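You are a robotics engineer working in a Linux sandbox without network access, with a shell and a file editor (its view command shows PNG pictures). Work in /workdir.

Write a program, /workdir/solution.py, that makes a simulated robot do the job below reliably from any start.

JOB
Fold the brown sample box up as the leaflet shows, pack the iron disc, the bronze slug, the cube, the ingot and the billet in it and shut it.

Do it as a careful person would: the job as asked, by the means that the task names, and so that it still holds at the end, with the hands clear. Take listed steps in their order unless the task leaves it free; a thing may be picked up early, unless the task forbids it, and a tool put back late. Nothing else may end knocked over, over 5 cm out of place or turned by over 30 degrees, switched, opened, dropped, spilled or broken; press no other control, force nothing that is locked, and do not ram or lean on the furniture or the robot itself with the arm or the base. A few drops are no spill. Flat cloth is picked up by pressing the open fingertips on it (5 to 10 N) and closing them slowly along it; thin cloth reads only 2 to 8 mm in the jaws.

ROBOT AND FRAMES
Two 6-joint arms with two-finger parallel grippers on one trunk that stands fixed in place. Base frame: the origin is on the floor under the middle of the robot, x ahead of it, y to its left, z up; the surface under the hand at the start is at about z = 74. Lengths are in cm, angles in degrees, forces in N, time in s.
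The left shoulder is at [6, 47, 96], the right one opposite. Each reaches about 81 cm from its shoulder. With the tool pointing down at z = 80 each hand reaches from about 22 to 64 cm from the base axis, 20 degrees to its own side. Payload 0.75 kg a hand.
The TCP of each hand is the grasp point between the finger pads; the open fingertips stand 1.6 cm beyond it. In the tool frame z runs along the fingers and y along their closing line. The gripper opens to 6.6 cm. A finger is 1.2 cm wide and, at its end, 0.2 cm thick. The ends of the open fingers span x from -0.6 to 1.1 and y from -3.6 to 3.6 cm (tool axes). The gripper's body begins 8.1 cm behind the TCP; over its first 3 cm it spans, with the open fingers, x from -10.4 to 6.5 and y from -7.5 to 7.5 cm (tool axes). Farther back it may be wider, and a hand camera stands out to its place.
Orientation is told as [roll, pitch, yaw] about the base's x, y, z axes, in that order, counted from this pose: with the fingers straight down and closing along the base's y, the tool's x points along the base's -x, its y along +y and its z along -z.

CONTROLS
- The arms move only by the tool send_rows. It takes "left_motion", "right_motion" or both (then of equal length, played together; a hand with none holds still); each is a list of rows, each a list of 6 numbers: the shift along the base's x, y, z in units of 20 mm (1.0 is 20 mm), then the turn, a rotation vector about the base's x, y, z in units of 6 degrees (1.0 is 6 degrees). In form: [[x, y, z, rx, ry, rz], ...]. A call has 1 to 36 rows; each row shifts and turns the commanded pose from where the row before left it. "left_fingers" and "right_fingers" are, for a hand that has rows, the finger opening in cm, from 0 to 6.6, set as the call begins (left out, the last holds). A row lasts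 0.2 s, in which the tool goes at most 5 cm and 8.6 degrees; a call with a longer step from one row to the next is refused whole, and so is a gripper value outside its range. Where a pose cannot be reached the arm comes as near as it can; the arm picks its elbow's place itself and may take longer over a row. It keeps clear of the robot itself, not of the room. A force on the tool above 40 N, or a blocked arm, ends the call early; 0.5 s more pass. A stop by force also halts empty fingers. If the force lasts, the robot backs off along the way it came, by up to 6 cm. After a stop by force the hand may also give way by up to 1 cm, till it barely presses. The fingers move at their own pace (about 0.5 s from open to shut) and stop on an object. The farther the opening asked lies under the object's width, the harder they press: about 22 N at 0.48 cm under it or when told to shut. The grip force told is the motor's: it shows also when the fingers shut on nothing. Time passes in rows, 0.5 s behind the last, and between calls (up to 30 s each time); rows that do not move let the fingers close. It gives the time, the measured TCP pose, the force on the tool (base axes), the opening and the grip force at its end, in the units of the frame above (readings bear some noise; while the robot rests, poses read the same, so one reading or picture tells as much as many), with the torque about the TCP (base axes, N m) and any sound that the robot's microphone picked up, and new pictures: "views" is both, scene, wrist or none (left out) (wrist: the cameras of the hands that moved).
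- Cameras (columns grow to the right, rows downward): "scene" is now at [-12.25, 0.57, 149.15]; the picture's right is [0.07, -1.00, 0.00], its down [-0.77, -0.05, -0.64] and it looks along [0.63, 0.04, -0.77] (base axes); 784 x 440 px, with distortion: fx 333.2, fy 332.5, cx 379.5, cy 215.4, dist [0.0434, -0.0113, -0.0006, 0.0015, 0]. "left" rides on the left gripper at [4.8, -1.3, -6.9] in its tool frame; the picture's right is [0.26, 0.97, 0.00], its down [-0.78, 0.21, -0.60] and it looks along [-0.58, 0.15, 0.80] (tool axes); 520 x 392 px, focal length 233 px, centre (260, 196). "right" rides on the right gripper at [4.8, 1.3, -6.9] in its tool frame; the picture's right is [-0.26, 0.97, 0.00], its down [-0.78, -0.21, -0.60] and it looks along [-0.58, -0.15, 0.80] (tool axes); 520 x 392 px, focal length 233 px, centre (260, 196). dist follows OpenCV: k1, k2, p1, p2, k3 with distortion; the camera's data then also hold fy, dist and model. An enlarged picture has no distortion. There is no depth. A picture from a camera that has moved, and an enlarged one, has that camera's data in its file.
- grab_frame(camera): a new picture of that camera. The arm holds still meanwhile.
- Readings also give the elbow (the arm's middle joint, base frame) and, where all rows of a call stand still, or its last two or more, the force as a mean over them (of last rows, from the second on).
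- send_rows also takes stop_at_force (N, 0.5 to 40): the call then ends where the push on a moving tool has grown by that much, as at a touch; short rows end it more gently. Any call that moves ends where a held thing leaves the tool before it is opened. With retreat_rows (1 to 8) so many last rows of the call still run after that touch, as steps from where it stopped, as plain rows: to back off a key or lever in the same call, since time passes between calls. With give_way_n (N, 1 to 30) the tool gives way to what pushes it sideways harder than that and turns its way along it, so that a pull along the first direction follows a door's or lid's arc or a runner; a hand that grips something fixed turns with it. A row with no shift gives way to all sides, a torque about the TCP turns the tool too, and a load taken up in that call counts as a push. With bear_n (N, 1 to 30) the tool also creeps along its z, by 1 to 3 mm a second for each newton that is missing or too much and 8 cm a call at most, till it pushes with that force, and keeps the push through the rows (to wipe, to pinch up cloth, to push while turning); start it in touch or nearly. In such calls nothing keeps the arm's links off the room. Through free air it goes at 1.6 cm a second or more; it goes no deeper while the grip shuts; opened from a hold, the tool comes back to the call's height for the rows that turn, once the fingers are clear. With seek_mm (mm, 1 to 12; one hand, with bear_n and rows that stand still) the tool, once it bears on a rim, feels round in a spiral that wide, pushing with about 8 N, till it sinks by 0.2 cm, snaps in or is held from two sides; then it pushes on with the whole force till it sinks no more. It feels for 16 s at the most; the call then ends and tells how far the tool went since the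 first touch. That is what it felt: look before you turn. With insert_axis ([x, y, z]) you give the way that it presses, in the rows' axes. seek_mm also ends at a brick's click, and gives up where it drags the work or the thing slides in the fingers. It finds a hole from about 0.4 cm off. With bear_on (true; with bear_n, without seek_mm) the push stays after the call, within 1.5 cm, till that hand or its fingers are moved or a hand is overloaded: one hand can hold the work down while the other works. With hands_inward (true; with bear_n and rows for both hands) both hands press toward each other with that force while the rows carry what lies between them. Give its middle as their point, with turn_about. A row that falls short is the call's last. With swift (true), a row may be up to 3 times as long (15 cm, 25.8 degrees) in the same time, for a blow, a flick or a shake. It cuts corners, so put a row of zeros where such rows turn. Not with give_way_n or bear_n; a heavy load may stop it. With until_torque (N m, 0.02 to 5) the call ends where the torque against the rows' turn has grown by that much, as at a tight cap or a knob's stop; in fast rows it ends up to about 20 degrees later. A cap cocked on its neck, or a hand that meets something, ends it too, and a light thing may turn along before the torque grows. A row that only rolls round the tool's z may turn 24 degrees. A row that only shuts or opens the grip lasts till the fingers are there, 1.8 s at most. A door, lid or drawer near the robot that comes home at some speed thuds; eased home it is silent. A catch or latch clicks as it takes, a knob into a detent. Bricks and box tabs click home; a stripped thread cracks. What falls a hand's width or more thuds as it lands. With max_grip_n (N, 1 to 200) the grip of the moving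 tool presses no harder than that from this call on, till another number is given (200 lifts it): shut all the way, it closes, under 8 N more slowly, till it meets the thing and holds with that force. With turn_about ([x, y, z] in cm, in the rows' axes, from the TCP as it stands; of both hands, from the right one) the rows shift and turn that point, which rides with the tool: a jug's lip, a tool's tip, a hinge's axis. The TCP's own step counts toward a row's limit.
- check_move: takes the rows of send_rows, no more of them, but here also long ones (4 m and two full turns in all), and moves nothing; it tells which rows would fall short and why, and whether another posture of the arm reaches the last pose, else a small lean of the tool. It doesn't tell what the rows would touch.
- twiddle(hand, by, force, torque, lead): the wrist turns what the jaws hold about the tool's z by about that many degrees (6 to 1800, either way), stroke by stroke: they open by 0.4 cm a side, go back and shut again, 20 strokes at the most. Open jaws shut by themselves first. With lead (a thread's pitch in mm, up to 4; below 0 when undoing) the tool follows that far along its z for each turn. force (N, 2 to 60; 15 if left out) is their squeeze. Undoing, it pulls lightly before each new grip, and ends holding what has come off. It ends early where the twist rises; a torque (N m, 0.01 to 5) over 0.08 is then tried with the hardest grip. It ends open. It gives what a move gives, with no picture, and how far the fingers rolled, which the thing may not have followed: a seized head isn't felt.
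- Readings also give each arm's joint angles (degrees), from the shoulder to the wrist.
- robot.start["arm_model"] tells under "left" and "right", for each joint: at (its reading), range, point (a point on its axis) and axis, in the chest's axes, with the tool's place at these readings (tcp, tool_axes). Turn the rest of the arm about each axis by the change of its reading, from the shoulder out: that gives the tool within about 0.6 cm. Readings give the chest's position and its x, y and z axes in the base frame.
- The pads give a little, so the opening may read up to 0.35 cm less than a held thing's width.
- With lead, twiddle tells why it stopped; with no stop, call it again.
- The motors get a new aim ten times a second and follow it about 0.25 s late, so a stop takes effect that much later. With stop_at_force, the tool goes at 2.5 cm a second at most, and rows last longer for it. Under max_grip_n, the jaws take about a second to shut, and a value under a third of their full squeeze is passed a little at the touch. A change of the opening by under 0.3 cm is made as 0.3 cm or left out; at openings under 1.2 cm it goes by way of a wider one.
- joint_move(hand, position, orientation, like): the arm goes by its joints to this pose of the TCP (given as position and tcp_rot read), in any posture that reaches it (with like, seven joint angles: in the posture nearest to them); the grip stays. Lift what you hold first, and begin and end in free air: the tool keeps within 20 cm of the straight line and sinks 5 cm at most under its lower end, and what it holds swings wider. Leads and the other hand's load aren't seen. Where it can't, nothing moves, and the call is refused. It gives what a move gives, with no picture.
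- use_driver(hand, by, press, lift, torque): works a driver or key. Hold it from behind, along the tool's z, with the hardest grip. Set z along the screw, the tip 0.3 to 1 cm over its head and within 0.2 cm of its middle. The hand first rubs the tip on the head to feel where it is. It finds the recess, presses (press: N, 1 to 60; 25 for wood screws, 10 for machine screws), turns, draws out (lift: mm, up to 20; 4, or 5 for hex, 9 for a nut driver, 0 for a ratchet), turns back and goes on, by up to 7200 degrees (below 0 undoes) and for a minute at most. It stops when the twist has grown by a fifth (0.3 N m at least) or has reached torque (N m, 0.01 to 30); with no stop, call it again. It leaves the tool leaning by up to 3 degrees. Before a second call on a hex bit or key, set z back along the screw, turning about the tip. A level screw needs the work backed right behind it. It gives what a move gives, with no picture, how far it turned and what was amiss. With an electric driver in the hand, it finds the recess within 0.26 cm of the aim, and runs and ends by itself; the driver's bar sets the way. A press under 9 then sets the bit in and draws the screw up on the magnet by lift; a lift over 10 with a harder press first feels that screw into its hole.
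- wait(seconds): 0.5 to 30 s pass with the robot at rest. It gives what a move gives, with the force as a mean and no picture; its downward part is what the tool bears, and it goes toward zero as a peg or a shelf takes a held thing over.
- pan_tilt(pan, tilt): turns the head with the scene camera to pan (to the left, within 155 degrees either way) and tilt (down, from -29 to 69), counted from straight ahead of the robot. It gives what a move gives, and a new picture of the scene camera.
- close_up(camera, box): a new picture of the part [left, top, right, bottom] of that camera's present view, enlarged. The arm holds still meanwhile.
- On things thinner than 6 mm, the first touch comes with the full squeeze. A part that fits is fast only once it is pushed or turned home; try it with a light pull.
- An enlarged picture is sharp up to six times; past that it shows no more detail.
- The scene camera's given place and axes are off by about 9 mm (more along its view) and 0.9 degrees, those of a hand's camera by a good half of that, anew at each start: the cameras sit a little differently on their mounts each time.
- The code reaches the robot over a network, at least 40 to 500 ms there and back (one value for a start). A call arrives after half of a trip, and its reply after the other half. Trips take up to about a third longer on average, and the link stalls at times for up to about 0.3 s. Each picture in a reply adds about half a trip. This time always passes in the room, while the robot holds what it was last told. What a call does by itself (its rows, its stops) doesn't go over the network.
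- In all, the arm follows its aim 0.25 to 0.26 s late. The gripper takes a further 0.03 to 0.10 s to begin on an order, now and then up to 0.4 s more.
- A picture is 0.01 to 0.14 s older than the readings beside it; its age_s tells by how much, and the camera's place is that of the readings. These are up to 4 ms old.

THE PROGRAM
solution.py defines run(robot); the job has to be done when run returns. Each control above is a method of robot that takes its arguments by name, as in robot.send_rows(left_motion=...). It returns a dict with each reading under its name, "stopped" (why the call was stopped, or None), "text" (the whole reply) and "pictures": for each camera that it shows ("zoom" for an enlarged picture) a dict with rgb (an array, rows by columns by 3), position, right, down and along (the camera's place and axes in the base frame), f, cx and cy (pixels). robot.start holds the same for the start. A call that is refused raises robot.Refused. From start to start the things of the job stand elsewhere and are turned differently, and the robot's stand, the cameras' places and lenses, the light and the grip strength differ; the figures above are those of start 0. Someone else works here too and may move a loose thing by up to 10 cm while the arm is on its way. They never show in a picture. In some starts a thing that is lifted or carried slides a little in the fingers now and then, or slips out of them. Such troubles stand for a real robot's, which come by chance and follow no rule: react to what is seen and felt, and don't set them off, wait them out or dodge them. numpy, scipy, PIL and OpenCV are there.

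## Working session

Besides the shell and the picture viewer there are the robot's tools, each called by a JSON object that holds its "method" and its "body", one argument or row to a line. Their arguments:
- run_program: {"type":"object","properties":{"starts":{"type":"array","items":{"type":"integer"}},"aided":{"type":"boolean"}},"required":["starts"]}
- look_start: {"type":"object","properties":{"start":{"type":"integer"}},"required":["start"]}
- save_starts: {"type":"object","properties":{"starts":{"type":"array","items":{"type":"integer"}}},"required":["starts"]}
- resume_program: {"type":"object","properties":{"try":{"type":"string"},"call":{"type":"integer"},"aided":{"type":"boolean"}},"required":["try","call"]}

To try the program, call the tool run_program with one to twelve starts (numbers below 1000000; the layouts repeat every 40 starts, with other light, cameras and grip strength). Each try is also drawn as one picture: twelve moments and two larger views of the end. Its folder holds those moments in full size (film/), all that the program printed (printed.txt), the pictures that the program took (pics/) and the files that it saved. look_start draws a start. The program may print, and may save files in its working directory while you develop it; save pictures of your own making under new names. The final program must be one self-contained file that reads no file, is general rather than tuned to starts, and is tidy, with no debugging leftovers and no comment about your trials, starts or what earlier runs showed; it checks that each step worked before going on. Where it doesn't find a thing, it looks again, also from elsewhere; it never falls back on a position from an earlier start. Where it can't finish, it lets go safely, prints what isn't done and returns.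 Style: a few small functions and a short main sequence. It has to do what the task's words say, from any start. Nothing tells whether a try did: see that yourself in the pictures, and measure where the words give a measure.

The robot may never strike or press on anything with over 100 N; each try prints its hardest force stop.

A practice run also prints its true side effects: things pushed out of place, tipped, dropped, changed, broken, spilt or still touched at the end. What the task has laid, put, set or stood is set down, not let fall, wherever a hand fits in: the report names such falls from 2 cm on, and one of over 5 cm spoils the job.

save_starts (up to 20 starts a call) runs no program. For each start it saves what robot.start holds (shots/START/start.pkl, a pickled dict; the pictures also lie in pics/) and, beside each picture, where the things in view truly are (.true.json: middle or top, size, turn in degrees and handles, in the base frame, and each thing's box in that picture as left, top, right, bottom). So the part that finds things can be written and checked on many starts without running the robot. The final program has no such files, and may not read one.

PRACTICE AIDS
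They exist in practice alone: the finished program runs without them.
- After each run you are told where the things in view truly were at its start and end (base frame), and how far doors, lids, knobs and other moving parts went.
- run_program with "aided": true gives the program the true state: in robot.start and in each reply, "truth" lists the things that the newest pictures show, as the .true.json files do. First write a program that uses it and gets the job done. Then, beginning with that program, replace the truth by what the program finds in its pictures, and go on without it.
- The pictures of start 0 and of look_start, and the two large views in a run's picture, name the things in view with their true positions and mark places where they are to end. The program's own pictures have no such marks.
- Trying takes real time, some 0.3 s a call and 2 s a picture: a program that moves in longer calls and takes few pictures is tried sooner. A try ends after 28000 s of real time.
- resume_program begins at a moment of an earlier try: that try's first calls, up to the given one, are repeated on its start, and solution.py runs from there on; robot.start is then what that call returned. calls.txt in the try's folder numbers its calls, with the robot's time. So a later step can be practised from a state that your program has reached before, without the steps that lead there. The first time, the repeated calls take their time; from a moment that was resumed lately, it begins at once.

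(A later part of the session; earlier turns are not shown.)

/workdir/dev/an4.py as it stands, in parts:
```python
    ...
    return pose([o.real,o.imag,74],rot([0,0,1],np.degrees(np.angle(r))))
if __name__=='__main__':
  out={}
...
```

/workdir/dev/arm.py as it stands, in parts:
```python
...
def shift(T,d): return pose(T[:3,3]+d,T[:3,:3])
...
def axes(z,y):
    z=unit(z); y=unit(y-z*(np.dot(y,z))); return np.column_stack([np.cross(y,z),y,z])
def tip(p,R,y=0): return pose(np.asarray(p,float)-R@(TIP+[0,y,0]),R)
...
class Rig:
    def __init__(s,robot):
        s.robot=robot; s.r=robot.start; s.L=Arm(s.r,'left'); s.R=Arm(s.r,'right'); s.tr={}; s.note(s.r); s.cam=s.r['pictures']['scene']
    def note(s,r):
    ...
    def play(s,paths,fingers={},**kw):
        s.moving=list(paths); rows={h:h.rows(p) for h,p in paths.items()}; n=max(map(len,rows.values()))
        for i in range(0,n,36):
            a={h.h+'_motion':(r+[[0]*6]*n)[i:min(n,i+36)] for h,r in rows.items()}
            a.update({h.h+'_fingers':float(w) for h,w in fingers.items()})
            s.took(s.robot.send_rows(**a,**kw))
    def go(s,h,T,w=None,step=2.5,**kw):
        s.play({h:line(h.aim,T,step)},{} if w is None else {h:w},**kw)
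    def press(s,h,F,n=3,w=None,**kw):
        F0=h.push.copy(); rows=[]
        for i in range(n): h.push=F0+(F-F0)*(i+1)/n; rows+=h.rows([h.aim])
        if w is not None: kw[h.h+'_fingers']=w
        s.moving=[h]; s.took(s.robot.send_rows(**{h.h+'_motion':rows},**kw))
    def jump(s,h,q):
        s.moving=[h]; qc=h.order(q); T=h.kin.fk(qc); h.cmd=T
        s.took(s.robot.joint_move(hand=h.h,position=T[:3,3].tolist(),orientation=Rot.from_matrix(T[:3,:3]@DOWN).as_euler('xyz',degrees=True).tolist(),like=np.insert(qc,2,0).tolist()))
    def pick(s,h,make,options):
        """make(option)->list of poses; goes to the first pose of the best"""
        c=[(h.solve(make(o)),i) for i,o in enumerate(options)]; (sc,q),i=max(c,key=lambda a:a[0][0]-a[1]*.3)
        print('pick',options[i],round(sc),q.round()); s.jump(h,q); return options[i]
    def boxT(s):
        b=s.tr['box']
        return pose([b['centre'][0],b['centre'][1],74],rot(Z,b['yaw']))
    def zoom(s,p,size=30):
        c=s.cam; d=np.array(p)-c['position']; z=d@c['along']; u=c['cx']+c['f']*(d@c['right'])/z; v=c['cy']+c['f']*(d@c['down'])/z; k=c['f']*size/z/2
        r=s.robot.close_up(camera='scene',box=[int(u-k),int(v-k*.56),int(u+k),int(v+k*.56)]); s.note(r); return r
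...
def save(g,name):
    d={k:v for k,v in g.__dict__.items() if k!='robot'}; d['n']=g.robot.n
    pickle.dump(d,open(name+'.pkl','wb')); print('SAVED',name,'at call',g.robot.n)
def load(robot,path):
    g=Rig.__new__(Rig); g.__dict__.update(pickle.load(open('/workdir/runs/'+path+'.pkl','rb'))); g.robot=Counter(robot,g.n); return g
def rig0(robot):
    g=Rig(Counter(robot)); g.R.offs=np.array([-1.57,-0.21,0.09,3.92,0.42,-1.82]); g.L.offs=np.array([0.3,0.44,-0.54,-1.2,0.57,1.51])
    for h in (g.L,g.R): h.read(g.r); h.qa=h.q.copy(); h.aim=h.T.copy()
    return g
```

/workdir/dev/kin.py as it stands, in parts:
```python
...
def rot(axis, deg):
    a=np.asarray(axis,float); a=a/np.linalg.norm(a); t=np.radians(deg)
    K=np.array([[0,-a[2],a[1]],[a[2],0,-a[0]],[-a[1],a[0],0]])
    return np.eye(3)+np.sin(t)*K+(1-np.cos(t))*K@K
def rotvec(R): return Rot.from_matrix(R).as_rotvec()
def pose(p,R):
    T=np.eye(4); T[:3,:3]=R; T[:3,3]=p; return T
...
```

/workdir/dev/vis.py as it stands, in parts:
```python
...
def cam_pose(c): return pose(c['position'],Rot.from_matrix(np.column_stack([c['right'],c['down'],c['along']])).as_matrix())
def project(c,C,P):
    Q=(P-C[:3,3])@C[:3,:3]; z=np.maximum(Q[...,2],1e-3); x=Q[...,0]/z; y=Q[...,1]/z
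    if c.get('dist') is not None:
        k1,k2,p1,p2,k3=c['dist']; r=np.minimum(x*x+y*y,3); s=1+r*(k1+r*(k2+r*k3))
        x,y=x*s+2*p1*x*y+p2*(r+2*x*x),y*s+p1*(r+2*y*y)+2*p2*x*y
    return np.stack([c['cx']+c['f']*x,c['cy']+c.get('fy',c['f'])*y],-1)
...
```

{"method": "resume_program", "body": {
  "try": "023_start0",
  "call": 101,
  "aided": true
}}

```text
start 0: the program ran to its end; ended at 231 s after 130 calls; force stops 0; side effects: none; picture: runs/024_start0/film.png
truly, at the start (base frame, cm): brown sample box middle [40.3, -19.9, 74.1], turned -179.0 degrees; iron disc middle [47.8, 10.4, 75.9], turned -101.0 degrees; brown sample box inside top [40.3, -20.1, 74.3], turned -179.0 degrees; bronze slug middle [43.4, 18.3, 75.9], turned -94.0 degrees; cube middle [39.4, 10.2, 76.0], turned -87.0 degrees; ingot middle [35.0, 18.1, 75.9], turned -80.0 degrees; billet middle [31.0, 10.0, 75.9], turned -73.0 degrees; round robin board middle [39.2, 14.2, 74.5], turned -89.0 degrees; brown sample box inner wall middle [40.1, -4.4, 74.1], turned to 0.0 degrees (shut 90.0, open 0.0); brown sample box right side middle [28.9, -20.1, 74.1], turned to 0.0 degrees (shut 90.0, open 0.0); brown sample box right front ear middle [28.7, -9.4, 74.1], turned to -0.0 degrees (shut 90.0, open 0.0); brown sample box wall top middle [40.1, -6.9, 74.1], turned to -0.0 degrees (shut 90.0, open 0.0); brown sample box front wall middle [40.1, -9.5, 74.1], turned to -0.0 degrees (shut 90.0, open 0.0); brown sample box right back ear middle [29.0, -30.5, 74.1], turned to 0.0 degrees (shut 90.0, open 0.0); brown sample box back wall middle [40.4, -30.4, 74.1], turned to -0.0 degrees (shut 90.0, open 0.0); brown sample box left side middle [51.7, -19.8, 74.1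], turned to 0.0 degrees (shut 90.0, open 0.0)
truly, at the end (base frame, cm): brown sample box middle [39.9, -21.4, 74.2], turned -180.0 degrees; iron disc middle [47.8, 10.4, 75.9], turned -101.0 degrees; brown sample box inside top [39.9, -21.6, 74.3], turned -180.0 degrees; bronze slug middle [43.4, 18.3, 75.9], turned -94.0 degrees; cube middle [39.4, 10.2, 76.0], turned -87.0 degrees; ingot middle [35.0, 18.1, 75.9], turned -80.0 degrees; billet middle [31.0, 10.0, 75.9], turned -73.0 degrees; brown sample box lid flap middle [40.1, -50.0, 75.9], turned to 71.8 degrees (shut 90.0, open 0.0); brown sample box lid middle [40.0, -41.8, 74.1], turned to 0.0 degrees (shut 90.0, open 0.0); brown sample box left lid wing middle [50.5, -42.0, 74.2], turned to 0.1 degrees (shut 90.0, open 0.0); brown sample box right lid wing middle [29.6, -42.1, 74.2], turned to 0.1 degrees (shut 90.0, open 0.0); brown sample box back wall middle [40.0, -31.9, 74.2], turned to -0.0 degrees (shut 90.0, open 0.0); brown sample box left back ear middle [51.4, -31.7, 74.2], turned to 0.0 degrees (shut 90.0, open 0.0); brown sample box right back ear middle [28.6, -31.9, 74.2], turned to 0.0 degrees (shut 90.0, open 0.0); round robin board middle [39.2, 14.2, 74.5], turned -89.0 degrees; brown sample box left side middle [51.3, -21.4, 74.2], turned to 0.0 degrees (shut 90.0, open 0.0)
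truly, parts that move: brown sample box inner wall turns from 90 (shut) to 0 (open) degrees: 0 at the start, 0 to 0 on the way, 0 at the end; brown sample box right side turns from 90 (shut) to 0 (open) degrees: 0 at the start, 0 to 0 on the way, 0 at the end; brown sample box right front ear turns from 90 (shut) to 0 (open) degrees: -0 at the start, -0 to -0 on the way, -0 at the end; brown sample box wall top turns from 90 (shut) to 0 (open) degrees: -0 at the start, -0 to -0 on the way, -0 at the end; brown sample box front wall turns from 90 (shut) to 0 (open) degrees: -0 at the start, -0 to -0 on the way, -0 at the end; brown sample box right back ear turns from 90 (shut) to 0 (open) degrees: 0 at the start, 0 to 0 on the way, 0 at the end; brown sample box back wall turns from 90 (shut) to 0 (open) degrees: -0 at the start, -0.1 to 0.4 on the way, -0 at the end; brown sample box left side turns from 90 (shut) to 0 (open) degrees: 0 at the start, 0 to 0 on the way, 0 at the end
3.5 [3.6, 12.4, 20.0, 27.5, 35.4, 43.2, 51.2] w [3.95, 3.91, 3.5, 3.46, 3.42, 3.42, 3.42] tq [0.47, 0.23, 0.3, 0.34, 0.36, 0.3] F 17.9
 back 26.6
STOP stopped in row 1 (right hand): the held thing left the tool; the commanded pose is now the
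 rest 20.1 127
20.1 [20.2, 29.3, 37.3, 45.5, 53.4, 61.4, 70.3] w [3.8, 3.72, 3.15, 3.12, 3.12, 3.12, 3.0] tq [0.36, 0.23, 0.26, 0.28, 0.31, 0.24] F 18.8
 back 45.5
STOP stopped in row 1 (right hand): the held thing left the tool; the commanded pose is now the
 rest 34.8 153
34.8 [60.6, 87.4, 97.9, 103.7, 110.4, 112.9, 115.2] w [1.94, 0.68, 0.27, 0.27, 0.3, 0.61, 0.95] tq [0.21, 0.24, 0.35, 0.65, 0.69, 0.82] F 21.0
 back 108.7
 rest 65.9 179
65.9 [87.6, 96.1, 101.9, 108.6, 114.5, 119.1, 123.1] w [0.61, 0.57, 0.23, 0.23, 0.23, 0.27, 0.49] tq [0.15, 0.1, 0.15, 0.23, 0.42, 0.77] F 19.9
 back 110.0
 rest 70.6 205
70.6 [89.5, 96.4, 101.9, 108.5, 114.5, 119.3, 123.3] w [0.38, 0.34, 0.23, 0.23, 0.23, 0.27, 0.46] tq [0.07, 0.07, 0.16, 0.22, 0.38, 0.73] F 19.9
 back 110.0
 rest 71.8 231
SAVED a at call 231
```

```bash
cd /workdir
cat > solution.py <<'E'
import sys; sys.path.insert(0,'/workdir/dev')
from arm import *
def run(robot):
    g=load(robot,'024_start0/a'); R=g.R; L=g.L; o=-1
    W=lambda *p:(B@np.r_[p,1])[:3]
    def look(): g.zoom(W(0,28,1),20); return g.tr['lid flap']['now']
    def C(a,r):
        out=B[:3,1]; Rm=rot(np.cross(out,Z),a-90)@axes(-Z,o*out)
        return tip(W(0,27.9,.14)-r*Rm[:,2],Rm)
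    B=g.boxT()
    g.go(R,C(72,6),w=2.5);g.go(R,C(72,1.2),step=1);g.go(R,R.aim,w=0,max_grip_n=200)
    for a in (80,90,100,110,120,127,134,140):
        g.go(R,C(a,1.2),step=.8); print(a,look(),R.w,R.grip,np.degrees(rotvec(R.T[:3,:3]@R.aim[:3,:3].T)),R.T[:3,3]-R.aim[:3,3],R.F,g.r['right_torque'],g.tr['lid']['centre'][2])
    for a in (125,110,95,80):
        g.go(R,C(a,1.2),step=.8); print(a,look(),R.w,R.grip,R.F,g.r['right_torque'])
    g.go(R,R.aim,w=3);g.go(R,C(80,6));print('rest',look())
    save(g,'a')
E
```

```text
(no output)
```

{"method": "resume_program", "body": {
  "try": "024_start0",
  "call": 231,
  "aided": true
}}

```text
start 0: the program ran to its end; ended at 256 s after 30 calls; force stops 0; side effects: none; picture: runs/025_start0/film.png
truly, at the start (base frame, cm): brown sample box middle [40.3, -19.9, 74.1], turned -179.0 degrees; iron disc middle [47.8, 10.4, 75.9], turned -101.0 degrees; brown sample box inside top [40.3, -20.1, 74.3], turned -179.0 degrees; bronze slug middle [43.4, 18.3, 75.9], turned -94.0 degrees; cube middle [39.4, 10.2, 76.0], turned -87.0 degrees; ingot middle [35.0, 18.1, 75.9], turned -80.0 degrees; billet middle [31.0, 10.0, 75.9], turned -73.0 degrees; round robin board middle [39.2, 14.2, 74.5], turned -89.0 degrees; brown sample box inner wall middle [40.1, -4.4, 74.1], turned to 0.0 degrees (shut 90.0, open 0.0); brown sample box right side middle [28.9, -20.1, 74.1], turned to 0.0 degrees (shut 90.0, open 0.0); brown sample box right front ear middle [28.7, -9.4, 74.1], turned to -0.0 degrees (shut 90.0, open 0.0); brown sample box wall top middle [40.1, -6.9, 74.1], turned to -0.0 degrees (shut 90.0, open 0.0); brown sample box front wall middle [40.1, -9.5, 74.1], turned to -0.0 degrees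 (shut 90.0, open 0.0); brown sample box right back ear middle [29.0, -30.5, 74.1], turned to 0.0 degrees (shut 90.0, open 0.0); brown sample box back wall middle [40.4, -30.4, 74.1], turned to -0.0 degrees (shut 90.0, open 0.0); brown sample box left side middle [51.7, -19.8, 74.1], turned to 0.0 degrees (shut 90.0, open 0.0)
truly, at the end (base frame, cm): brown sample box middle [39.9, -21.3, 74.2], turned -180.0 degrees; iron disc middle [47.8, 10.4, 75.9], turned -101.0 degrees; brown sample box inside top [39.9, -21.4, 74.3], turned -180.0 degrees; bronze slug middle [43.4, 18.3, 75.9], turned -94.0 degrees; cube middle [39.4, 10.2, 76.0], turned -87.0 degrees; ingot middle [35.0, 18.1, 75.9], turned -80.0 degrees; billet middle [31.0, 10.0, 75.9], turned -73.0 degrees; brown sample box lid flap middle [40.1, -49.6, 75.9], turned to 77.9 degrees (shut 90.0, open 0.0); brown sample box lid middle [40.0, -41.6, 74.1], turned to -0.0 degrees (shut 90.0, open 0.0); brown sample box left lid wing middle [50.4, -41.8, 74.2], turned to 0.2 degrees (shut 90.0, open 0.0); brown sample box right lid wing middle [29.6, -42.0, 74.2], turned to 0.1 degrees (shut 90.0, open 0.0); brown sample box back wall middle [39.9, -31.7, 74.2], turned to 0.0 degrees (shut 90.0, open 0.0); brown sample box left back ear middle [51.3, -31.5, 74.2], turned to 0.0 degrees (shut 90.0, open 0.0); brown sample box right back ear middle [28.5, -31.7, 74.2], turned to 0.0 degrees (shut 90.0, open 0.0); round robin board middle [39.2, 14.2, 74.5], turned -89.0 degrees; brown sample box left side middle [51.3, -21.2, 74.2], turned to 0.2 degrees (shut 90.0, open 0.0)
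truly, parts that move: brown sample box inner wall turns from 90 (shut) to 0 (open) degrees: 0 at the start, 0 to 0 on the way, 0 at the end; brown sample box right side turns from 90 (shut) to 0 (open) degrees: 0 at the start, 0 to 0 on the way, 0 at the end; brown sample box right front ear turns from 90 (shut) to 0 (open) degrees: -0 at the start, -0 to -0 on the way, -0 at the end; brown sample box wall top turns from 90 (shut) to 0 (open) degrees: -0 at the start, -0 to -0 on the way, -0 at the end; brown sample box front wall turns from 90 (shut) to 0 (open) degrees: -0 at the start, -0 to -0 on the way, -0 at the end; brown sample box right back ear turns from 90 (shut) to 0 (open) degrees: 0 at the start, 0 to 0 on the way, 0 at the end; brown sample box back wall turns from 90 (shut) to 0 (open) degrees: -0 at the start, -0.1 to 0.4 on the way, 0 at the end; brown sample box left side turns from 90 (shut) to 0 (open) degrees: 0 at the start, 0 to 0.2 on the way, 0.2 at the end
80 78.9 0.19 22.1 [ 0.39 -0.85 -0.6 ] [0.39 0.02 0.48] [ 3.7 -1.6 -1.3] [0.06, 0.27, 0.03] 74.1
90 88.7 0.19 21.6 [ 0.39 -1.05 -0.46] [ 0.42 -0.01  0.5 ] [ 5.   0.7 -2.4] [0.06, 0.22, -0.04] 74.2
100 98.8 0.19 22.3 [ 0.22 -1.09 -0.5 ] [ 0.44 -0.01  0.52] [0.  0.2 2.2] [0.13, -0.05, -0.06] 74.2
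110 108.9 0.19 21.8 [ 0.11 -1.23 -0.2 ] [0.44 0.   0.5 ] [-4.  -1.7  2. ] [0.2, 0.08, -0.02] 74.2
120 118.4 0.19 21.5 [ 0.33 -1.14  0.09] [0.47 0.03 0.54] [-3.7 -1.6  1.5] [0.22, 0.02, -0.05] 74.2
127 125.5 0.19 22.5 [ 0.3  -1.11  0.11] [0.52 0.08 0.52] [-3.9 -2.   2.7] [0.23, -0.05, 0.06] 74.2
134 132.4 0.19 21.3 [ 0.27 -1.22  0.41] [0.54 0.1  0.5 ] [-3.9 -2.2  1.8] [0.21, 0.05, 0.0] 74.2
140 138.3 0.19 21.6 [ 0.27 -0.99  0.64] [0.53 0.07 0.55] [-3.3 -1.4  1.5] [0.22, 0.02, -0.06] 74.2
125 123.9 0.19 21.7 [ 4.   1.8 -2.4] [-0.1, -0.05, -0.04]
110 109.1 0.19 21.8 [ 5.5  2.3 -2.2] [-0.05, 0.15, -0.03]
95 94.4 0.19 22.2 [ 4.1  0.8 -1.8] [0.0, 0.01, 0.04]
80 79.4 0.19 22.0 [-5.2  0.8  0.2] [-0.11, -0.17, 0.0]
rest 77.9
SAVED a at call 261
```

```bash
cd /workdir
cat > solution.py <<'E'
import sys; sys.path.insert(0,'/workdir/dev')
from arm import *
def run(robot):
    g=load(robot,'025_start0/a'); R=g.R; L=g.L; o=-1
    W=lambda *p:(B@np.r_[p,1])[:3]
    def look(): g.zoom(W(0,28,1),20); return g.tr['lid flap']['now']
    def C(a,r):
        out=B[:3,1]; Rm=rot(np.cross(out,Z),a-90)@axes(-Z,o*out)
        return tip(W(0,27.9,.14)-r*Rm[:,2],Rm)
    def O(a,r,roll,w):
        out=B[:3,1]; Rm=rot(np.cross(out,Z),roll)@axes(-Z,o*out); a=np.radians(a)
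        return tip(W(0,27.9+r*np.cos(a)+.14*np.sin(a),.14+r*np.sin(a)-.14*np.cos(a)),Rm,o*w/2)
    B=g.boxT(); g.jump(R,R.qa)
    def clamp(a,t):
        B=g.boxT();a0=look()
        g.go(R,C(a0,6),w=2.5);g.go(R,C(a0,2),step=1);g.go(R,R.aim,w=0)
        g.play({R:[C(b,2) for b in np.linspace(a0,a,16)]});m=look()
        if t: g.robot.wait(seconds=t)
        return m
    def back(a,b):
        g.play({R:[C(b,2) for b in np.linspace(a,b,10)]});g.go(R,R.aim,w=3.5);g.go(R,C(b,6));return look()
    print('hold30',clamp(138,30),back(138,100))
    print('hold90',clamp(138,30),g.robot.wait(seconds=30) and g.robot.wait(seconds=30) and 0,back(138,100))
    clamp(138,0)
    g.play({R:[O(138,2,48,w) for w in (.3,.8,1.5,1.5)]},{R:1.5});print(look(),g.tr['box']['centre'])
    g.play({R:[O(138,2,r,w) for r,w in zip(np.linspace(48,0,10),np.minimum(4,np.linspace(2,14,10)))]},{R:4});print(look(),g.tr['box']['centre'])
    for a in (150,165,175):
        g.go(R,O(a,2,0,4),step=.3);print(a,look(),g.tr['box']['centre'],R.F)
    g.go(R,O(140,2,0,4),step=.3);g.go(R,O(90,4,0,4),step=.5);g.go(R,shift(R.aim,4*Z));print('rest',look(),g.tr['box']['centre'])
    B=g.boxT();save(g,'a')
    for a in (70,55,42):
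        print('rev',clamp(a,0),back(a,75))
E
```

```text
(no output)
```

{"method": "resume_program", "body": {
  "try": "025_start0",
  "call": 261,
  "aided": true
}}

```text
start 0: the program ran to its end; ended at 469 s after 75 calls; force stops 0; side effects: none; picture: runs/026_start0/film.png
truly, at the start (base frame, cm): brown sample box middle [40.3, -19.9, 74.1], turned -179.0 degrees; iron disc middle [47.8, 10.4, 75.9], turned -101.0 degrees; brown sample box inside top [40.3, -20.1, 74.3], turned -179.0 degrees; bronze slug middle [43.4, 18.3, 75.9], turned -94.0 degrees; cube middle [39.4, 10.2, 76.0], turned -87.0 degrees; ingot middle [35.0, 18.1, 75.9], turned -80.0 degrees; billet middle [31.0, 10.0, 75.9], turned -73.0 degrees; round robin board middle [39.2, 14.2, 74.5], turned -89.0 degrees; brown sample box inner wall middle [40.1, -4.4, 74.1], turned to 0.0 degrees (shut 90.0, open 0.0); brown sample box right side middle [28.9, -20.1, 74.1], turned to 0.0 degrees (shut 90.0, open 0.0); brown sample box right front ear middle [28.7, -9.4, 74.1], turned to -0.0 degrees (shut 90.0, open 0.0); brown sample box wall top middle [40.1, -6.9, 74.1], turned to -0.0 degrees (shut 90.0, open 0.0); brown sample box front wall middle [40.1, -9.5, 74.1], turned to -0.0 degrees (shut 90.0, open 0.0); brown sample box right back ear middle [29.0, -30.5, 74.1], turned to 0.0 degrees (shut 90.0, open 0.0); brown sample box back wall middle [40.4, -30.4, 74.1], turned to -0.0 degrees (shut 90.0, open 0.0); brown sample box left side middle [51.7, -19.8, 74.1], turned to 0.0 degrees (shut 90.0, open 0.0)
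truly, at the end (base frame, cm): brown sample box middle [39.8, -18.3, 74.2], turned -179.0 degrees; iron disc middle [47.8, 10.4, 75.9], turned -101.0 degrees; brown sample box inside top [39.8, -18.5, 74.3], turned -179.0 degrees; bronze slug middle [43.4, 18.3, 75.9], turned -94.0 degrees; cube middle [39.4, 10.2, 76.0], turned -87.0 degrees; ingot middle [35.0, 18.1, 75.9], turned -80.0 degrees; billet middle [31.0, 10.0, 75.9], turned -73.0 degrees; brown sample box lid flap middle [40.5, -46.7, 75.9], turned to 74.5 degrees (shut 90.0, open 0.0); brown sample box lid middle [40.3, -38.6, 74.1], turned to 0.0 degrees (shut 90.0, open 0.0); brown sample box left lid wing middle [50.7, -38.7, 74.2], turned to 0.3 degrees (shut 90.0, open 0.0); brown sample box right lid wing middle [29.9, -39.2, 74.2], turned to 0.3 degrees (shut 90.0, open 0.0); brown sample box back wall middle [40.0, -28.7, 74.2], turned to -0.0 degrees (shut 90.0, open 0.0); brown sample box left back ear middle [51.4, -28.4, 74.2], turned to 0.0 degrees (shut 90.0, open 0.0); brown sample box right back ear middle [28.7, -29.0, 74.2], turned to -0.0 degrees (shut 90.0, open 0.0); round robin board middle [39.2, 14.2, 74.5], turned -89.0 degrees; brown sample box inner wall middle [39.4, -2.8, 74.2], turned to 0.0 degrees (shut 90.0, open 0.0)
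truly, parts that move: brown sample box inner wall turns from 90 (shut) to 0 (open) degrees: 0 at the start, 0 to 0 on the way, 0 at the end; brown sample box right side turns from 90 (shut) to 0 (open) degrees: 0 at the start, 0 to 0.4 on the way, 0.4 at the end; brown sample box right front ear turns from 90 (shut) to 0 (open) degrees: -0 at the start, -0 to -0 on the way, -0 at the end; brown sample box wall top turns from 90 (shut) to 0 (open) degrees: -0 at the start, -0 to -0 on the way, -0 at the end; brown sample box front wall turns from 90 (shut) to 0 (open) degrees: -0 at the start, -0 to -0 on the way, -0 at the end; brown sample box right back ear turns from 90 (shut) to 0 (open) degrees: 0 at the start, 0 to 0 on the way, -0 at the end; brown sample box back wall turns from 90 (shut) to 0 (open) degrees: -0 at the start, -0.1 to 0.1 on the way, -0 at the end; brown sample box left side turns from 90 (shut) to 0 (open) degrees: 0 at the start, 0 to 0.3 on the way, 0.3 at the end
hold30 137.0 81.6
hold90 137.3 0 82.4
127.5 [39.9, -20.7, 74.2]
82.4 [40.0, -18.3, 74.2]
150 82.4 [40.0, -18.3, 74.2] [ 1.1 -0.5  2.8]
165 82.4 [40.0, -18.3, 74.2] [0.3 0.3 2. ]
175 82.4 [40.0, -18.3, 74.2] [-0.5 -0.1  1. ]
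rest 82.4 [40.0, -18.3, 74.2]
SAVED a at call 306
rev 69.7 74.7
rev 54.6 74.3
rev 41.9 74.5
```

```bash
cd /workdir
cat > dev/top.py <<'E'
import sys,pickle,json,glob; sys.path.insert(0,'/workdir/dev')
from vis import *
def top(c,k=3,xr=(10,95),yr=(-80,50),z=74):
    ys=np.arange(yr[1],yr[0],-1/k); xs=np.arange(xr[1],xr[0],-1/k)
    P=np.stack([*np.meshgrid(xs,ys,indexing='ij'),np.full((len(xs),len(ys)),z)],-1)
    uv=project(c,cam_pose(c),P).astype(np.float32)
    return cv2.remap(c['rgb'],uv,None,cv2.INTER_LINEAR)
if __name__=='__main__':
    ims=[]
    for s in range(20):
        c=pickle.load(open(f'/workdir/shots/{s}/start.pkl','rb'))['pictures']['scene']; im=top(c)[...,::-1].copy()
        px=lambda x,y:(int((50-y)*3),int((95-x)*3))
        cv2.circle(im,px(6,47),76*3,(255,0,0),1); cv2.circle(im,px(42,-15),3,(0,0,255),-1); cv2.putText(im,str(s),(4,20),0,.7,(0,0,255),2)
        ims.append(im)
    cv2.imwrite('/workdir/pics/m.png',np.vstack([np.hstack(ims[i:i+4]) for i in range(0,20,4)]))
E
python dev/top.py
```

```text
(no output)
```

View /workdir/pics/m.png

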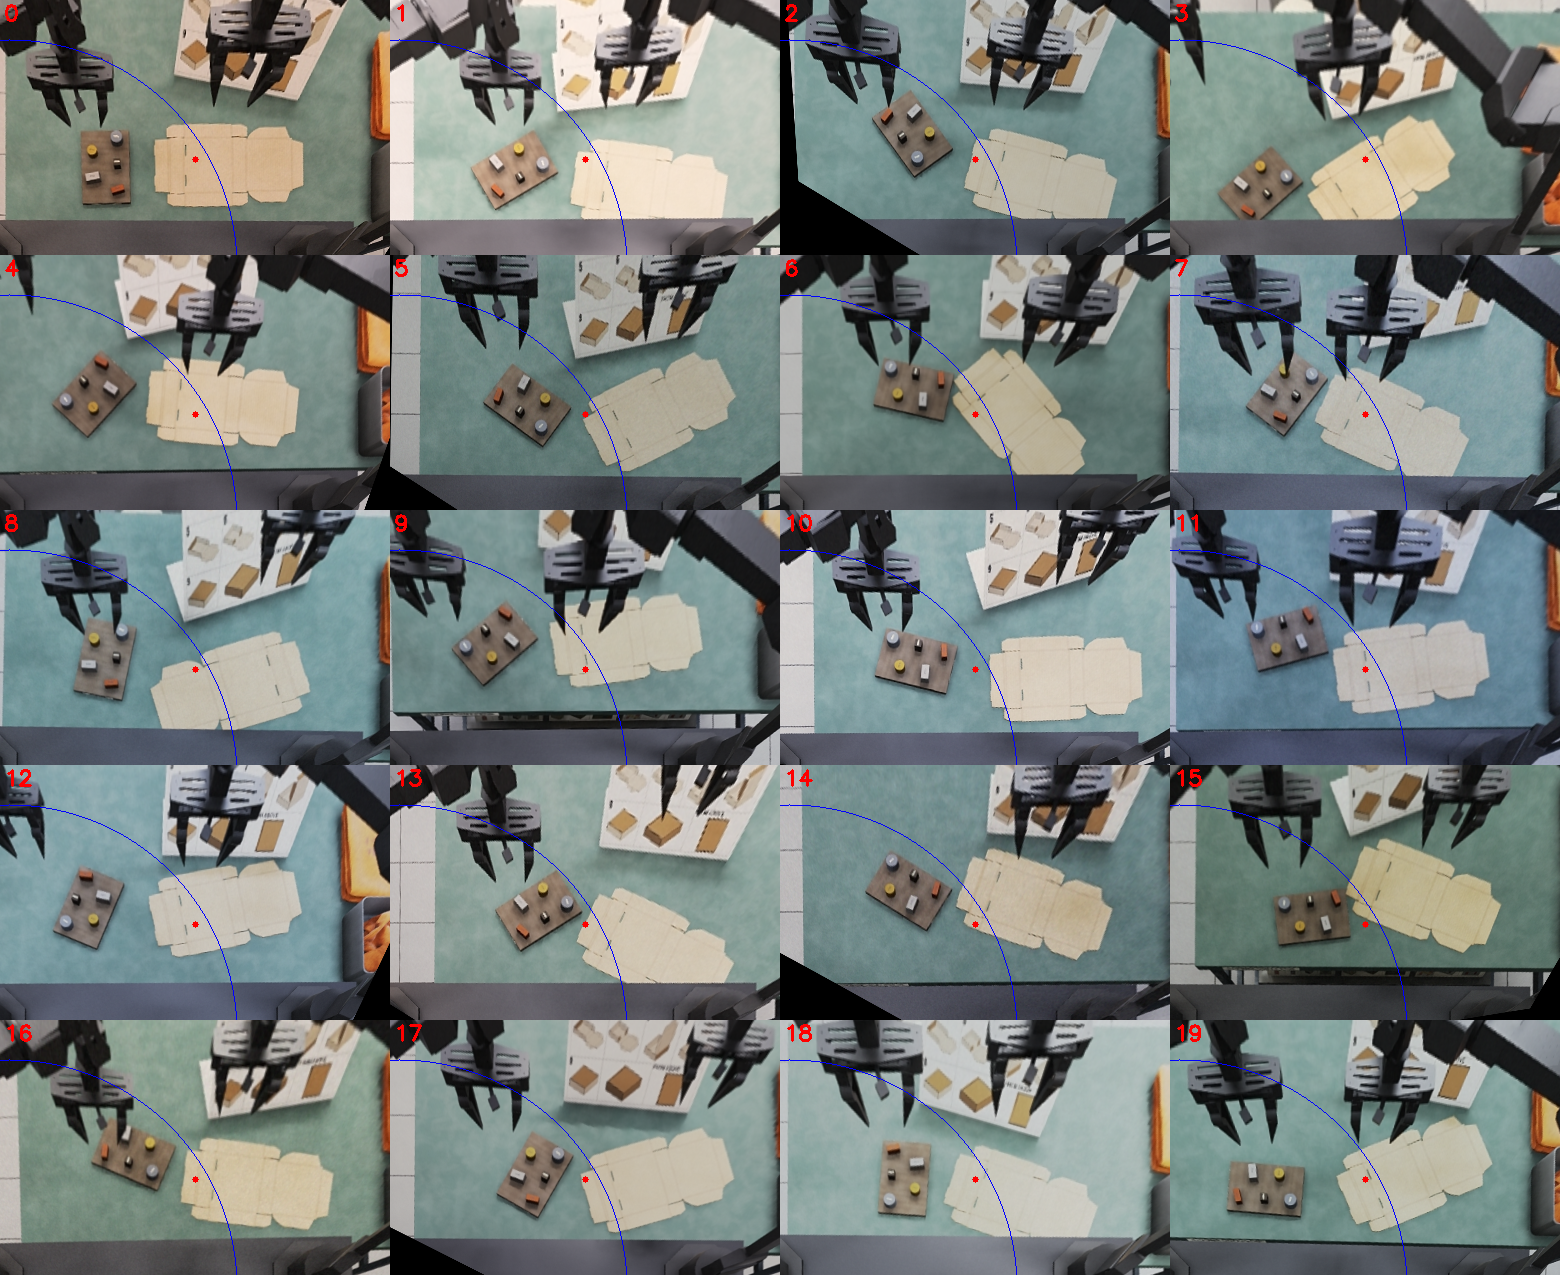

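```bash
cd /workdir
cat > solution.py <<'E'
import sys; sys.path.insert(0,'/workdir/dev')
from arm import *
def run(robot):
    g=rig0(robot); R=g.R; L=g.L
    W=lambda *p:(B@np.r_[p,1])[:3]
    def pinch(name,at,out,wd,top,F=15):
        nonlocal B; B=g.boxT(); out=B[:3,:3]@out
        def look(): g.zoom(W(*at,1),14); return g.tr[name]['now']
        def P(o,z,roll,w,inset=.0):
            Rm=rot(np.cross(out,Z),roll)@axes(-Z,o[0]*out)@rot(Y,o[1])
            return tip(W(*at,z)-inset*out,Rm,-o[0]*w/2)
        def inner():
            p=R.T[:3,3]+R.T[:3,:3]@(TIP-[0,o[0]*R.w/2,0])-W(*at,0); return np.array([p@out,p[2],R.w,R.grip,R.F[2]])
        o=g.pick(R,lambda o:[P(o,6,0,5)]+[P(o,0,a,5) for a in range(0,top+1,10)],[(s,l) for l in (0,15,-15) for s in (1,-1)])
        w=wd+.8
        g.go(R,P(o,2,-1,w,.1),w=w);g.go(R,P(o,.2,-1,w,.1),step=.5);g.press(R,-F*Z);print(name,'press',inner())
        g.go(R,P(o,.15,-1,wd,-.1),w=0,step=.1);print(' close',inner())
        g.go(R,P(o,.05,0,wd+.3,-.05),w=R.w+.5,step=.1);print(' seat',inner())
        g.go(R,P(o,.05,0,wd,-.1),w=0,step=.1);print(' close',inner());A=[]
        for a in np.linspace(0,top,5)[1:]:
            g.go(R,P(o,.1,a,wd,-.1),step=.8);A.append((look(),R.w))
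        g.go(R,R.aim,w=R.w+1);g.press(R,0*Z);g.go(R,shift(R.aim,1.5*Z),step=.5);g.go(R,P(o,7,0,5));print(' ',A,'rest',look(),g.tr['box']['centre'],g.robot.n)
    B=g.boxT()
    pinch('lid flap',(0,27.9),Y,3.4,48)
    pinch('left lid wing',(-8.8,21),-X,3.35,40)
    pinch('back wall',(0,8.16),Y,4.2,40)
    pinch('right side',(9.15,0),X,4.3,48)
    pinch('front wall',(0,-8.16),-Y,4.2,40)
    save(g,'a')
E
```

```text
(no output)
```

{"method": "run_program", "body": {
  "starts": [0],
  "aided": true
}}

```text
start 0: the program ran to its end; ended at 113 s after 100 calls; force stops 0; side effects: none; picture: runs/027_start0/film.png
truly, at the start (base frame, cm): brown sample box middle [40.3, -19.9, 74.1], turned -179.0 degrees; iron disc middle [47.8, 10.4, 75.9], turned -101.0 degrees; brown sample box inside top [40.3, -20.1, 74.3], turned -179.0 degrees; bronze slug middle [43.4, 18.3, 75.9], turned -94.0 degrees; cube middle [39.4, 10.2, 76.0], turned -87.0 degrees; ingot middle [35.0, 18.1, 75.9], turned -80.0 degrees; billet middle [31.0, 10.0, 75.9], turned -73.0 degrees; round robin board middle [39.2, 14.2, 74.5], turned -89.0 degrees; brown sample box inner wall middle [40.1, -4.4, 74.1], turned to 0.0 degrees (shut 90.0, open 0.0); brown sample box right side middle [28.9, -20.1, 74.1], turned to 0.0 degrees (shut 90.0, open 0.0); brown sample box right front ear middle [28.7, -9.4, 74.1], turned to -0.0 degrees (shut 90.0, open 0.0); brown sample box wall top middle [40.1, -6.9, 74.1], turned to -0.0 degrees (shut 90.0, open 0.0); brown sample box front wall middle [40.1, -9.5, 74.1], turned to -0.0 degrees (shut 90.0, open 0.0); brown sample box right back ear middle [29.0, -30.5, 74.1], turned to 0.0 degrees (shut 90.0, open 0.0); brown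 sample box back wall middle [40.4, -30.4, 74.1], turned to -0.0 degrees (shut 90.0, open 0.0); brown sample box left side middle [51.7, -19.8, 74.1], turned to 0.0 degrees (shut 90.0, open 0.0)
truly, at the end (base frame, cm): brown sample box middle [40.7, -17.8, 74.2], turned 177.0 degrees; iron disc middle [47.8, 10.4, 75.9], turned -101.0 degrees; brown sample box inside top [40.7, -18.0, 74.3], turned 177.0 degrees; bronze slug middle [43.4, 18.3, 75.9], turned -94.0 degrees; cube middle [39.4, 10.2, 76.0], turned -87.0 degrees; ingot middle [35.0, 18.1, 75.9], turned -80.0 degrees; billet middle [31.0, 10.0, 75.9], turned -73.0 degrees; brown sample box wall top middle [41.4, -4.8, 74.2], turned to 0.4 degrees (shut 90.0, open 0.0); brown sample box inner wall middle [41.5, -2.3, 74.2], turned to 0.1 degrees (shut 90.0, open 0.0); brown sample box front wall middle [41.2, -7.4, 74.1], turned to -0.0 degrees (shut 90.0, open 0.0); brown sample box left front ear middle [52.6, -7.7, 74.2], turned to 0.2 degrees (shut 90.0, open 0.0); brown sample box right front ear middle [29.9, -6.6, 74.2], turned to 0.5 degrees (shut 90.0, open 0.0); brown sample box left side middle [52.1, -18.4, 74.2], turned to 0.4 degrees (shut 90.0, open 0.0); brown sample box right side middle [29.3, -17.3, 74.2], turned to 0.5 degrees (shut 90.0, open 0.0); round robin board middle [39.2, 14.2, 74.5], turned -89.0 degrees; brown sample box back wall middle [40.2, -28.2, 74.2], turned to -0.0 degrees (shut 90.0, open 0.0)
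truly, parts that move: brown sample box inner wall turns from 90 (shut) to 0 (open) degrees: 0 at the start, 0 to 0.1 on the way, 0.1 at the end; brown sample box right side turns from 90 (shut) to 0 (open) degrees: 0 at the start, -2.4 to 0.5 on the way, 0.5 at the end; brown sample box right front ear turns from 90 (shut) to 0 (open) degrees: -0 at the start, -0 to 0.5 on the way, 0.5 at the end; brown sample box wall top turns from 90 (shut) to 0 (open) degrees: -0 at the start, -0 to 0.4 on the way, 0.4 at the end; brown sample box front wall turns from 90 (shut) to 0 (open) degrees: -0 at the start, -0.3 to 0.2 on the way, -0 at the end; brown sample box right back ear turns from 90 (shut) to 0 (open) degrees: 0 at the start, 0 to 0.8 on the way, 0.8 at the end; brown sample box back wall turns from 90 (shut) to 0 (open) degrees: -0 at the start, -1.6 to 0.1 on the way, -0 at the end; brown sample box left side turns from 90 (shut) to 0 (open) degrees: 0 at the start, -0.1 to 0.5 on the way, 0.4 at the end
pick (-1, 15) 24 [ -4.  25. 106.  -2.  64.  -5.]
lid flap press [-0.08  0.36  4.18  0.   23.2 ]
 close [ 1.21  0.4   2.39 20.6  27.7 ]
 seat [ 0.17  0.41  2.85  0.1  23.  ]
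 close [ 2.08  0.39  0.   17.   21.9 ]
  [(-0.0, 0.0), (-0.0, 0.0), (-0.0, 0.0), (-0.0, 0.0)] rest 0.3 [40.5, -18.1, 74.2] 20
pick (-1, 15) 16 [ 17.  36.  85. -16.  63. -66.]
left lid wing press [-0.12  0.38  4.22  0.1  23.9 ]
 close [ 2.18  0.38  0.   17.6  18.3 ]
 seat [ 1.74  0.36  0.61  0.4  22.9 ]
 close [ 2.05  0.38  0.   16.3  23.2 ]
  [(-0.1, 0.0), (-0.1, 0.0), (-0.0, 0.0), (-0.0, 0.0)] rest -0.0 [39.4, -17.7, 74.2] 40
pick (1, 0) 24 [  30.   20.  113.   -0.   47. -148.]
back wall press [-0.03  0.33  5.02  0.   24.1 ]
 close [ 3.12  0.26  0.   17.4  22.  ]
 seat [ 2.4   0.26  0.76  3.3  17.5 ]
 close [ 2.71  0.26  0.   15.2  17.9 ]
  [(-0.0, 0.0), (-0.0, 0.0), (-0.0, 0.0), (-0.0, 0.0)] rest -0.0 [39.2, -15.3, 74.2] 60
pick (1, 0) 22 [ 57.  22. 110.  -0.  48. -30.]
right side press [-0.05  0.32  5.05  0.1  23.  ]
 close [ 2.34  0.32  1.25 21.8  24.8 ]
 seat [ 1.8   0.33  1.82  2.9  18.1 ]
 close [ 2.71  0.33  0.   16.1  22.5 ]
  [(-0.0, 0.0), (-0.0, 0.0), (-0.0, 0.0), (-0.0, 0.0)] rest 0.5 [41.3, -15.2, 74.2] 80
pick (1, 0) 13 [50. 51. 56.  0. 73. 52.]
front wall press [-0.18  0.45  4.94  0.1  17.7 ]
 close [ 2.76  0.35  0.   17.1  20.6 ]
 seat [ 2.22  0.34  0.68  2.   21.1 ]
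 close [ 2.43  0.34  0.   17.4  21.3 ]
  [(-0.0, 0.0), (-0.0, 0.0), (-0.0, 0.0), (-0.0, 0.0)] rest -0.0 [40.7, -17.8, 74.2] 100
SAVED a at call 100
```

```bash
cd /workdir && cat > solution.py <<'E'
import sys; sys.path.insert(0,'/workdir/dev')
from arm import *
def run(robot):
    g=rig0(robot); R=g.R; L=g.L
    W=lambda *p:(B@np.r_[p,1])[:3]
    B=pose([40.27,-19.92,74],rot(Z,-179.3)); out=B[:3,1]; Rm=rot(np.cross(out,Z),8)@axes(-Z,-out)
    P=lambda y,z:tip(W(0,y,z),Rm,2)
    g.pick(R,lambda o:[P(28,5)],[0]);g.go(R,P(27.5,1),w=4)
    for y in list(np.arange(27.5,28.5,.08))+list(np.arange(31.3,31.95,.1)):
        g.go(R,P(y,.6),step=.3);g.go(R,P(y,.3),step=.15);g.press(R,-8*Z,n=2)
        p=np.linalg.inv(B)@np.r_[R.T[:3,3]+R.T[:3,:3]@(TIP+[0,R.w/2,0]),1];print(np.round([y,p[1],p[2],R.F[2]],2).tolist(),g.tr['box']['centre'][:2])
        R.push=0*Z;g.go(R,P(y,.8),step=.3)
    g.zoom(W(0,28,0));print(g.tr['box'])
E
```

```text
(no output)
```

{"method": "run_program", "body": {
  "starts": [0],
  "aided": true
}}

```text
start 0: the program ran to its end; ended at 92 s after 83 calls; force stops 0; side effects: none; picture: runs/028_start0/film.png
truly, at the start (base frame, cm): brown sample box middle [40.3, -19.9, 74.1], turned -179.0 degrees; iron disc middle [47.8, 10.4, 75.9], turned -101.0 degrees; brown sample box inside top [40.3, -20.1, 74.3], turned -179.0 degrees; bronze slug middle [43.4, 18.3, 75.9], turned -94.0 degrees; cube middle [39.4, 10.2, 76.0], turned -87.0 degrees; ingot middle [35.0, 18.1, 75.9], turned -80.0 degrees; billet middle [31.0, 10.0, 75.9], turned -73.0 degrees; round robin board middle [39.2, 14.2, 74.5], turned -89.0 degrees; brown sample box inner wall middle [40.1, -4.4, 74.1], turned to 0.0 degrees (shut 90.0, open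 0.0); brown sample box right side middle [28.9, -20.1, 74.1], turned to 0.0 degrees (shut 90.0, open 0.0); brown sample box right front ear middle [28.7, -9.4, 74.1], turned to -0.0 degrees (shut 90.0, open 0.0); brown sample box wall top middle [40.1, -6.9, 74.1], turned to -0.0 degrees (shut 90.0, open 0.0); brown sample box front wall middle [40.1, -9.5, 74.1], turned to -0.0 degrees (shut 90.0, open 0.0); brown sample box right back ear middle [29.0, -30.5, 74.1], turned to 0.0 degrees (shut 90.0, open 0.0); brown sample box back wall middle [40.4, -30.4, 74.1], turned to -0.0 degrees (shut 90.0, open 0.0); brown sample box left side middle [51.7, -19.8, 74.1], turned to 0.0 degrees (shut 90.0, open 0.0)
truly, at the end (base frame, cm): brown sample box middle [40.3, -20.2, 74.2], turned -179.0 degrees; iron disc middle [47.8, 10.4, 75.9], turned -101.0 degrees; brown sample box inside top [40.3, -20.4, 74.3], turned -179.0 degrees; bronze slug middle [43.4, 18.3, 75.9], turned -94.0 degrees; cube middle [39.4, 10.2, 76.0], turned -87.0 degrees; ingot middle [35.0, 18.1, 75.9], turned -80.0 degrees; billet middle [31.0, 10.0, 75.9], turned -73.0 degrees; brown sample box lid flap middle [40.6, -50.0, 74.2], turned to -0.0 degrees (shut 90.0, open 0.0); brown sample box lid middle [40.5, -40.5, 74.2], turned to 0.0 degrees (shut 90.0, open 0.0); brown sample box left lid wing middle [50.9, -40.7, 74.2], turned to 0.0 degrees (shut 90.0, open 0.0); brown sample box right lid wing middle [30.1, -40.9, 74.2], turned to 0.0 degrees (shut 90.0, open 0.0); brown sample box back wall middle [40.4, -30.6, 74.2], turned to -0.0 degrees (shut 90.0, open 0.0); brown sample box left back ear middle [51.8, -30.5, 74.2], turned to 0.0 degrees (shut 90.0, open 0.0); brown sample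 box right back ear middle [29.0, -30.7, 74.2], turned to 0.0 degrees (shut 90.0, open 0.0); round robin board middle [39.2, 14.2, 74.5], turned -89.0 degrees; brown sample box inner wall middle [40.1, -4.6, 74.2], turned to 0.0 degrees (shut 90.0, open 0.0)
truly, parts that move: brown sample box inner wall turns from 90 (shut) to 0 (open) degrees: 0 at the start, 0 to 0 on the way, 0 at the end; brown sample box right side turns from 90 (shut) to 0 (open) degrees: 0 at the start, 0 to 0 on the way, 0 at the end; brown sample box right front ear turns from 90 (shut) to 0 (open) degrees: -0 at the start, -0 to -0 on the way, -0 at the end; brown sample box wall top turns from 90 (shut) to 0 (open) degrees: -0 at the start, -0 to -0 on the way, -0 at the end; brown sample box front wall turns from 90 (shut) to 0 (open) degrees: -0 at the start, -0 to -0 on the way, -0 at the end; brown sample box right back ear turns from 90 (shut) to 0 (open) degrees: 0 at the start, 0 to 0 on the way, 0 at the end; brown sample box back wall turns from 90 (shut) to 0 (open) degrees: -0 at the start, -0 to -0 on the way, -0 at the end; brown sample box left side turns from 90 (shut) to 0 (open) degrees: 0 at the start, 0 to 0 on the way, 0 at the end
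pick 0 24 [  0.  17. 120. -12.  43.   8.]
[27.5, 27.45, 0.3, 11.9] [40.3, -19.9]
[27.58, 27.47, 0.28, 15.9] [40.2, -19.9]
[27.66, 27.66, 0.29, 13.9] [40.2, -20.0]
[27.74, 27.72, 0.28, 12.4] [40.2, -20.0]
[27.82, 27.89, 0.27, 15.3] [40.2, -20.0]
[27.9, 27.87, 0.29, 11.4] [40.2, -20.0]
[27.98, 28.02, 0.3, 13.3] [40.2, -20.0]
[28.06, 28.03, 0.29, 13.4] [40.3, -20.0]
[28.14, 28.13, 0.29, 17.3] [40.3, -20.0]
[28.22, 28.21, 0.27, 13.1] [40.3, -20.0]
[28.3, 28.3, 0.29, 13.1] [40.3, -20.0]
[28.38, 28.44, 0.29, 12.6] [40.3, -20.0]
[28.46, 28.52, 0.32, 12.0] [40.3, -20.1]
[31.3, 31.44, 0.28, 16.2] [40.2, -20.1]
[31.4, 31.47, 0.31, 13.9] [40.2, -20.1]
[31.5, 31.53, 0.32, 17.7] [40.2, -20.1]
[31.6, 31.6, 0.31, 14.7] [40.2, -20.1]
[31.7, 31.71, 0.29, 15.0] [40.3, -20.1]
[31.8, 31.85, 0.31, 15.1] [40.3, -20.2]
[31.9, 31.92, 0.31, 14.4] [40.3, -20.2]
{'name': 'brown sample box', 'centre': [40.3, -20.2, 74.2], 'size': [18.3, 16.3, 0.3], 'yaw': -179.0, 'tilt': 0, 'foot_top_z': [74.0, 74.3]}
```

```bash
cd /workdir
cat > solution.py <<'E'
import sys; sys.path.insert(0,'/workdir/dev')
from arm import *
def run(robot):
    g=rig0(robot); R=g.R; L=g.L
    W=lambda *p:(B@np.r_[p,1])[:3]
    B=pose([40.27,-19.92,74],rot(Z,-179.3))
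    for name,p in (('card',W(0,20,.29)),('table',W(-17,12,0))):
        T=tip(p,axes(-Z,-B[:3,1]))
        g.pick(R,lambda o:[shift(T,5*Z)],[0]);g.go(R,shift(T,Z),w=6,max_grip_n=200);g.go(R,T,step=.3);g.press(R,-18*Z);o=[R.F[2]]
        for w in (5.6,5.2,4.8,4.4,4.0,4.4,4.8,5.2):
            g.go(R,T,w=w);o.append((w,R.w,R.grip,R.F[2]))
        print(name,np.array(o[1:]).T)
        for d in (Y,-Y,Y,-Y):
            o=[]
            for i in range(3): g.go(R,shift(R.aim,d*.7),step=.1);o.append([*R.F,R.T[1,3]-R.aim[1,3]])
            print(' slide',np.array(o)[1:].ravel(),g.tr['box']['centre'])
        g.press(R,0*Z);g.go(R,shift(T,5*Z))
    for d in (Y,-Y):
        g.go(R,shift(R.aim,d*2),step=.1);print('air',R.F,R.T[1,3]-R.aim[1,3])
E
```

```text
(no output)
```

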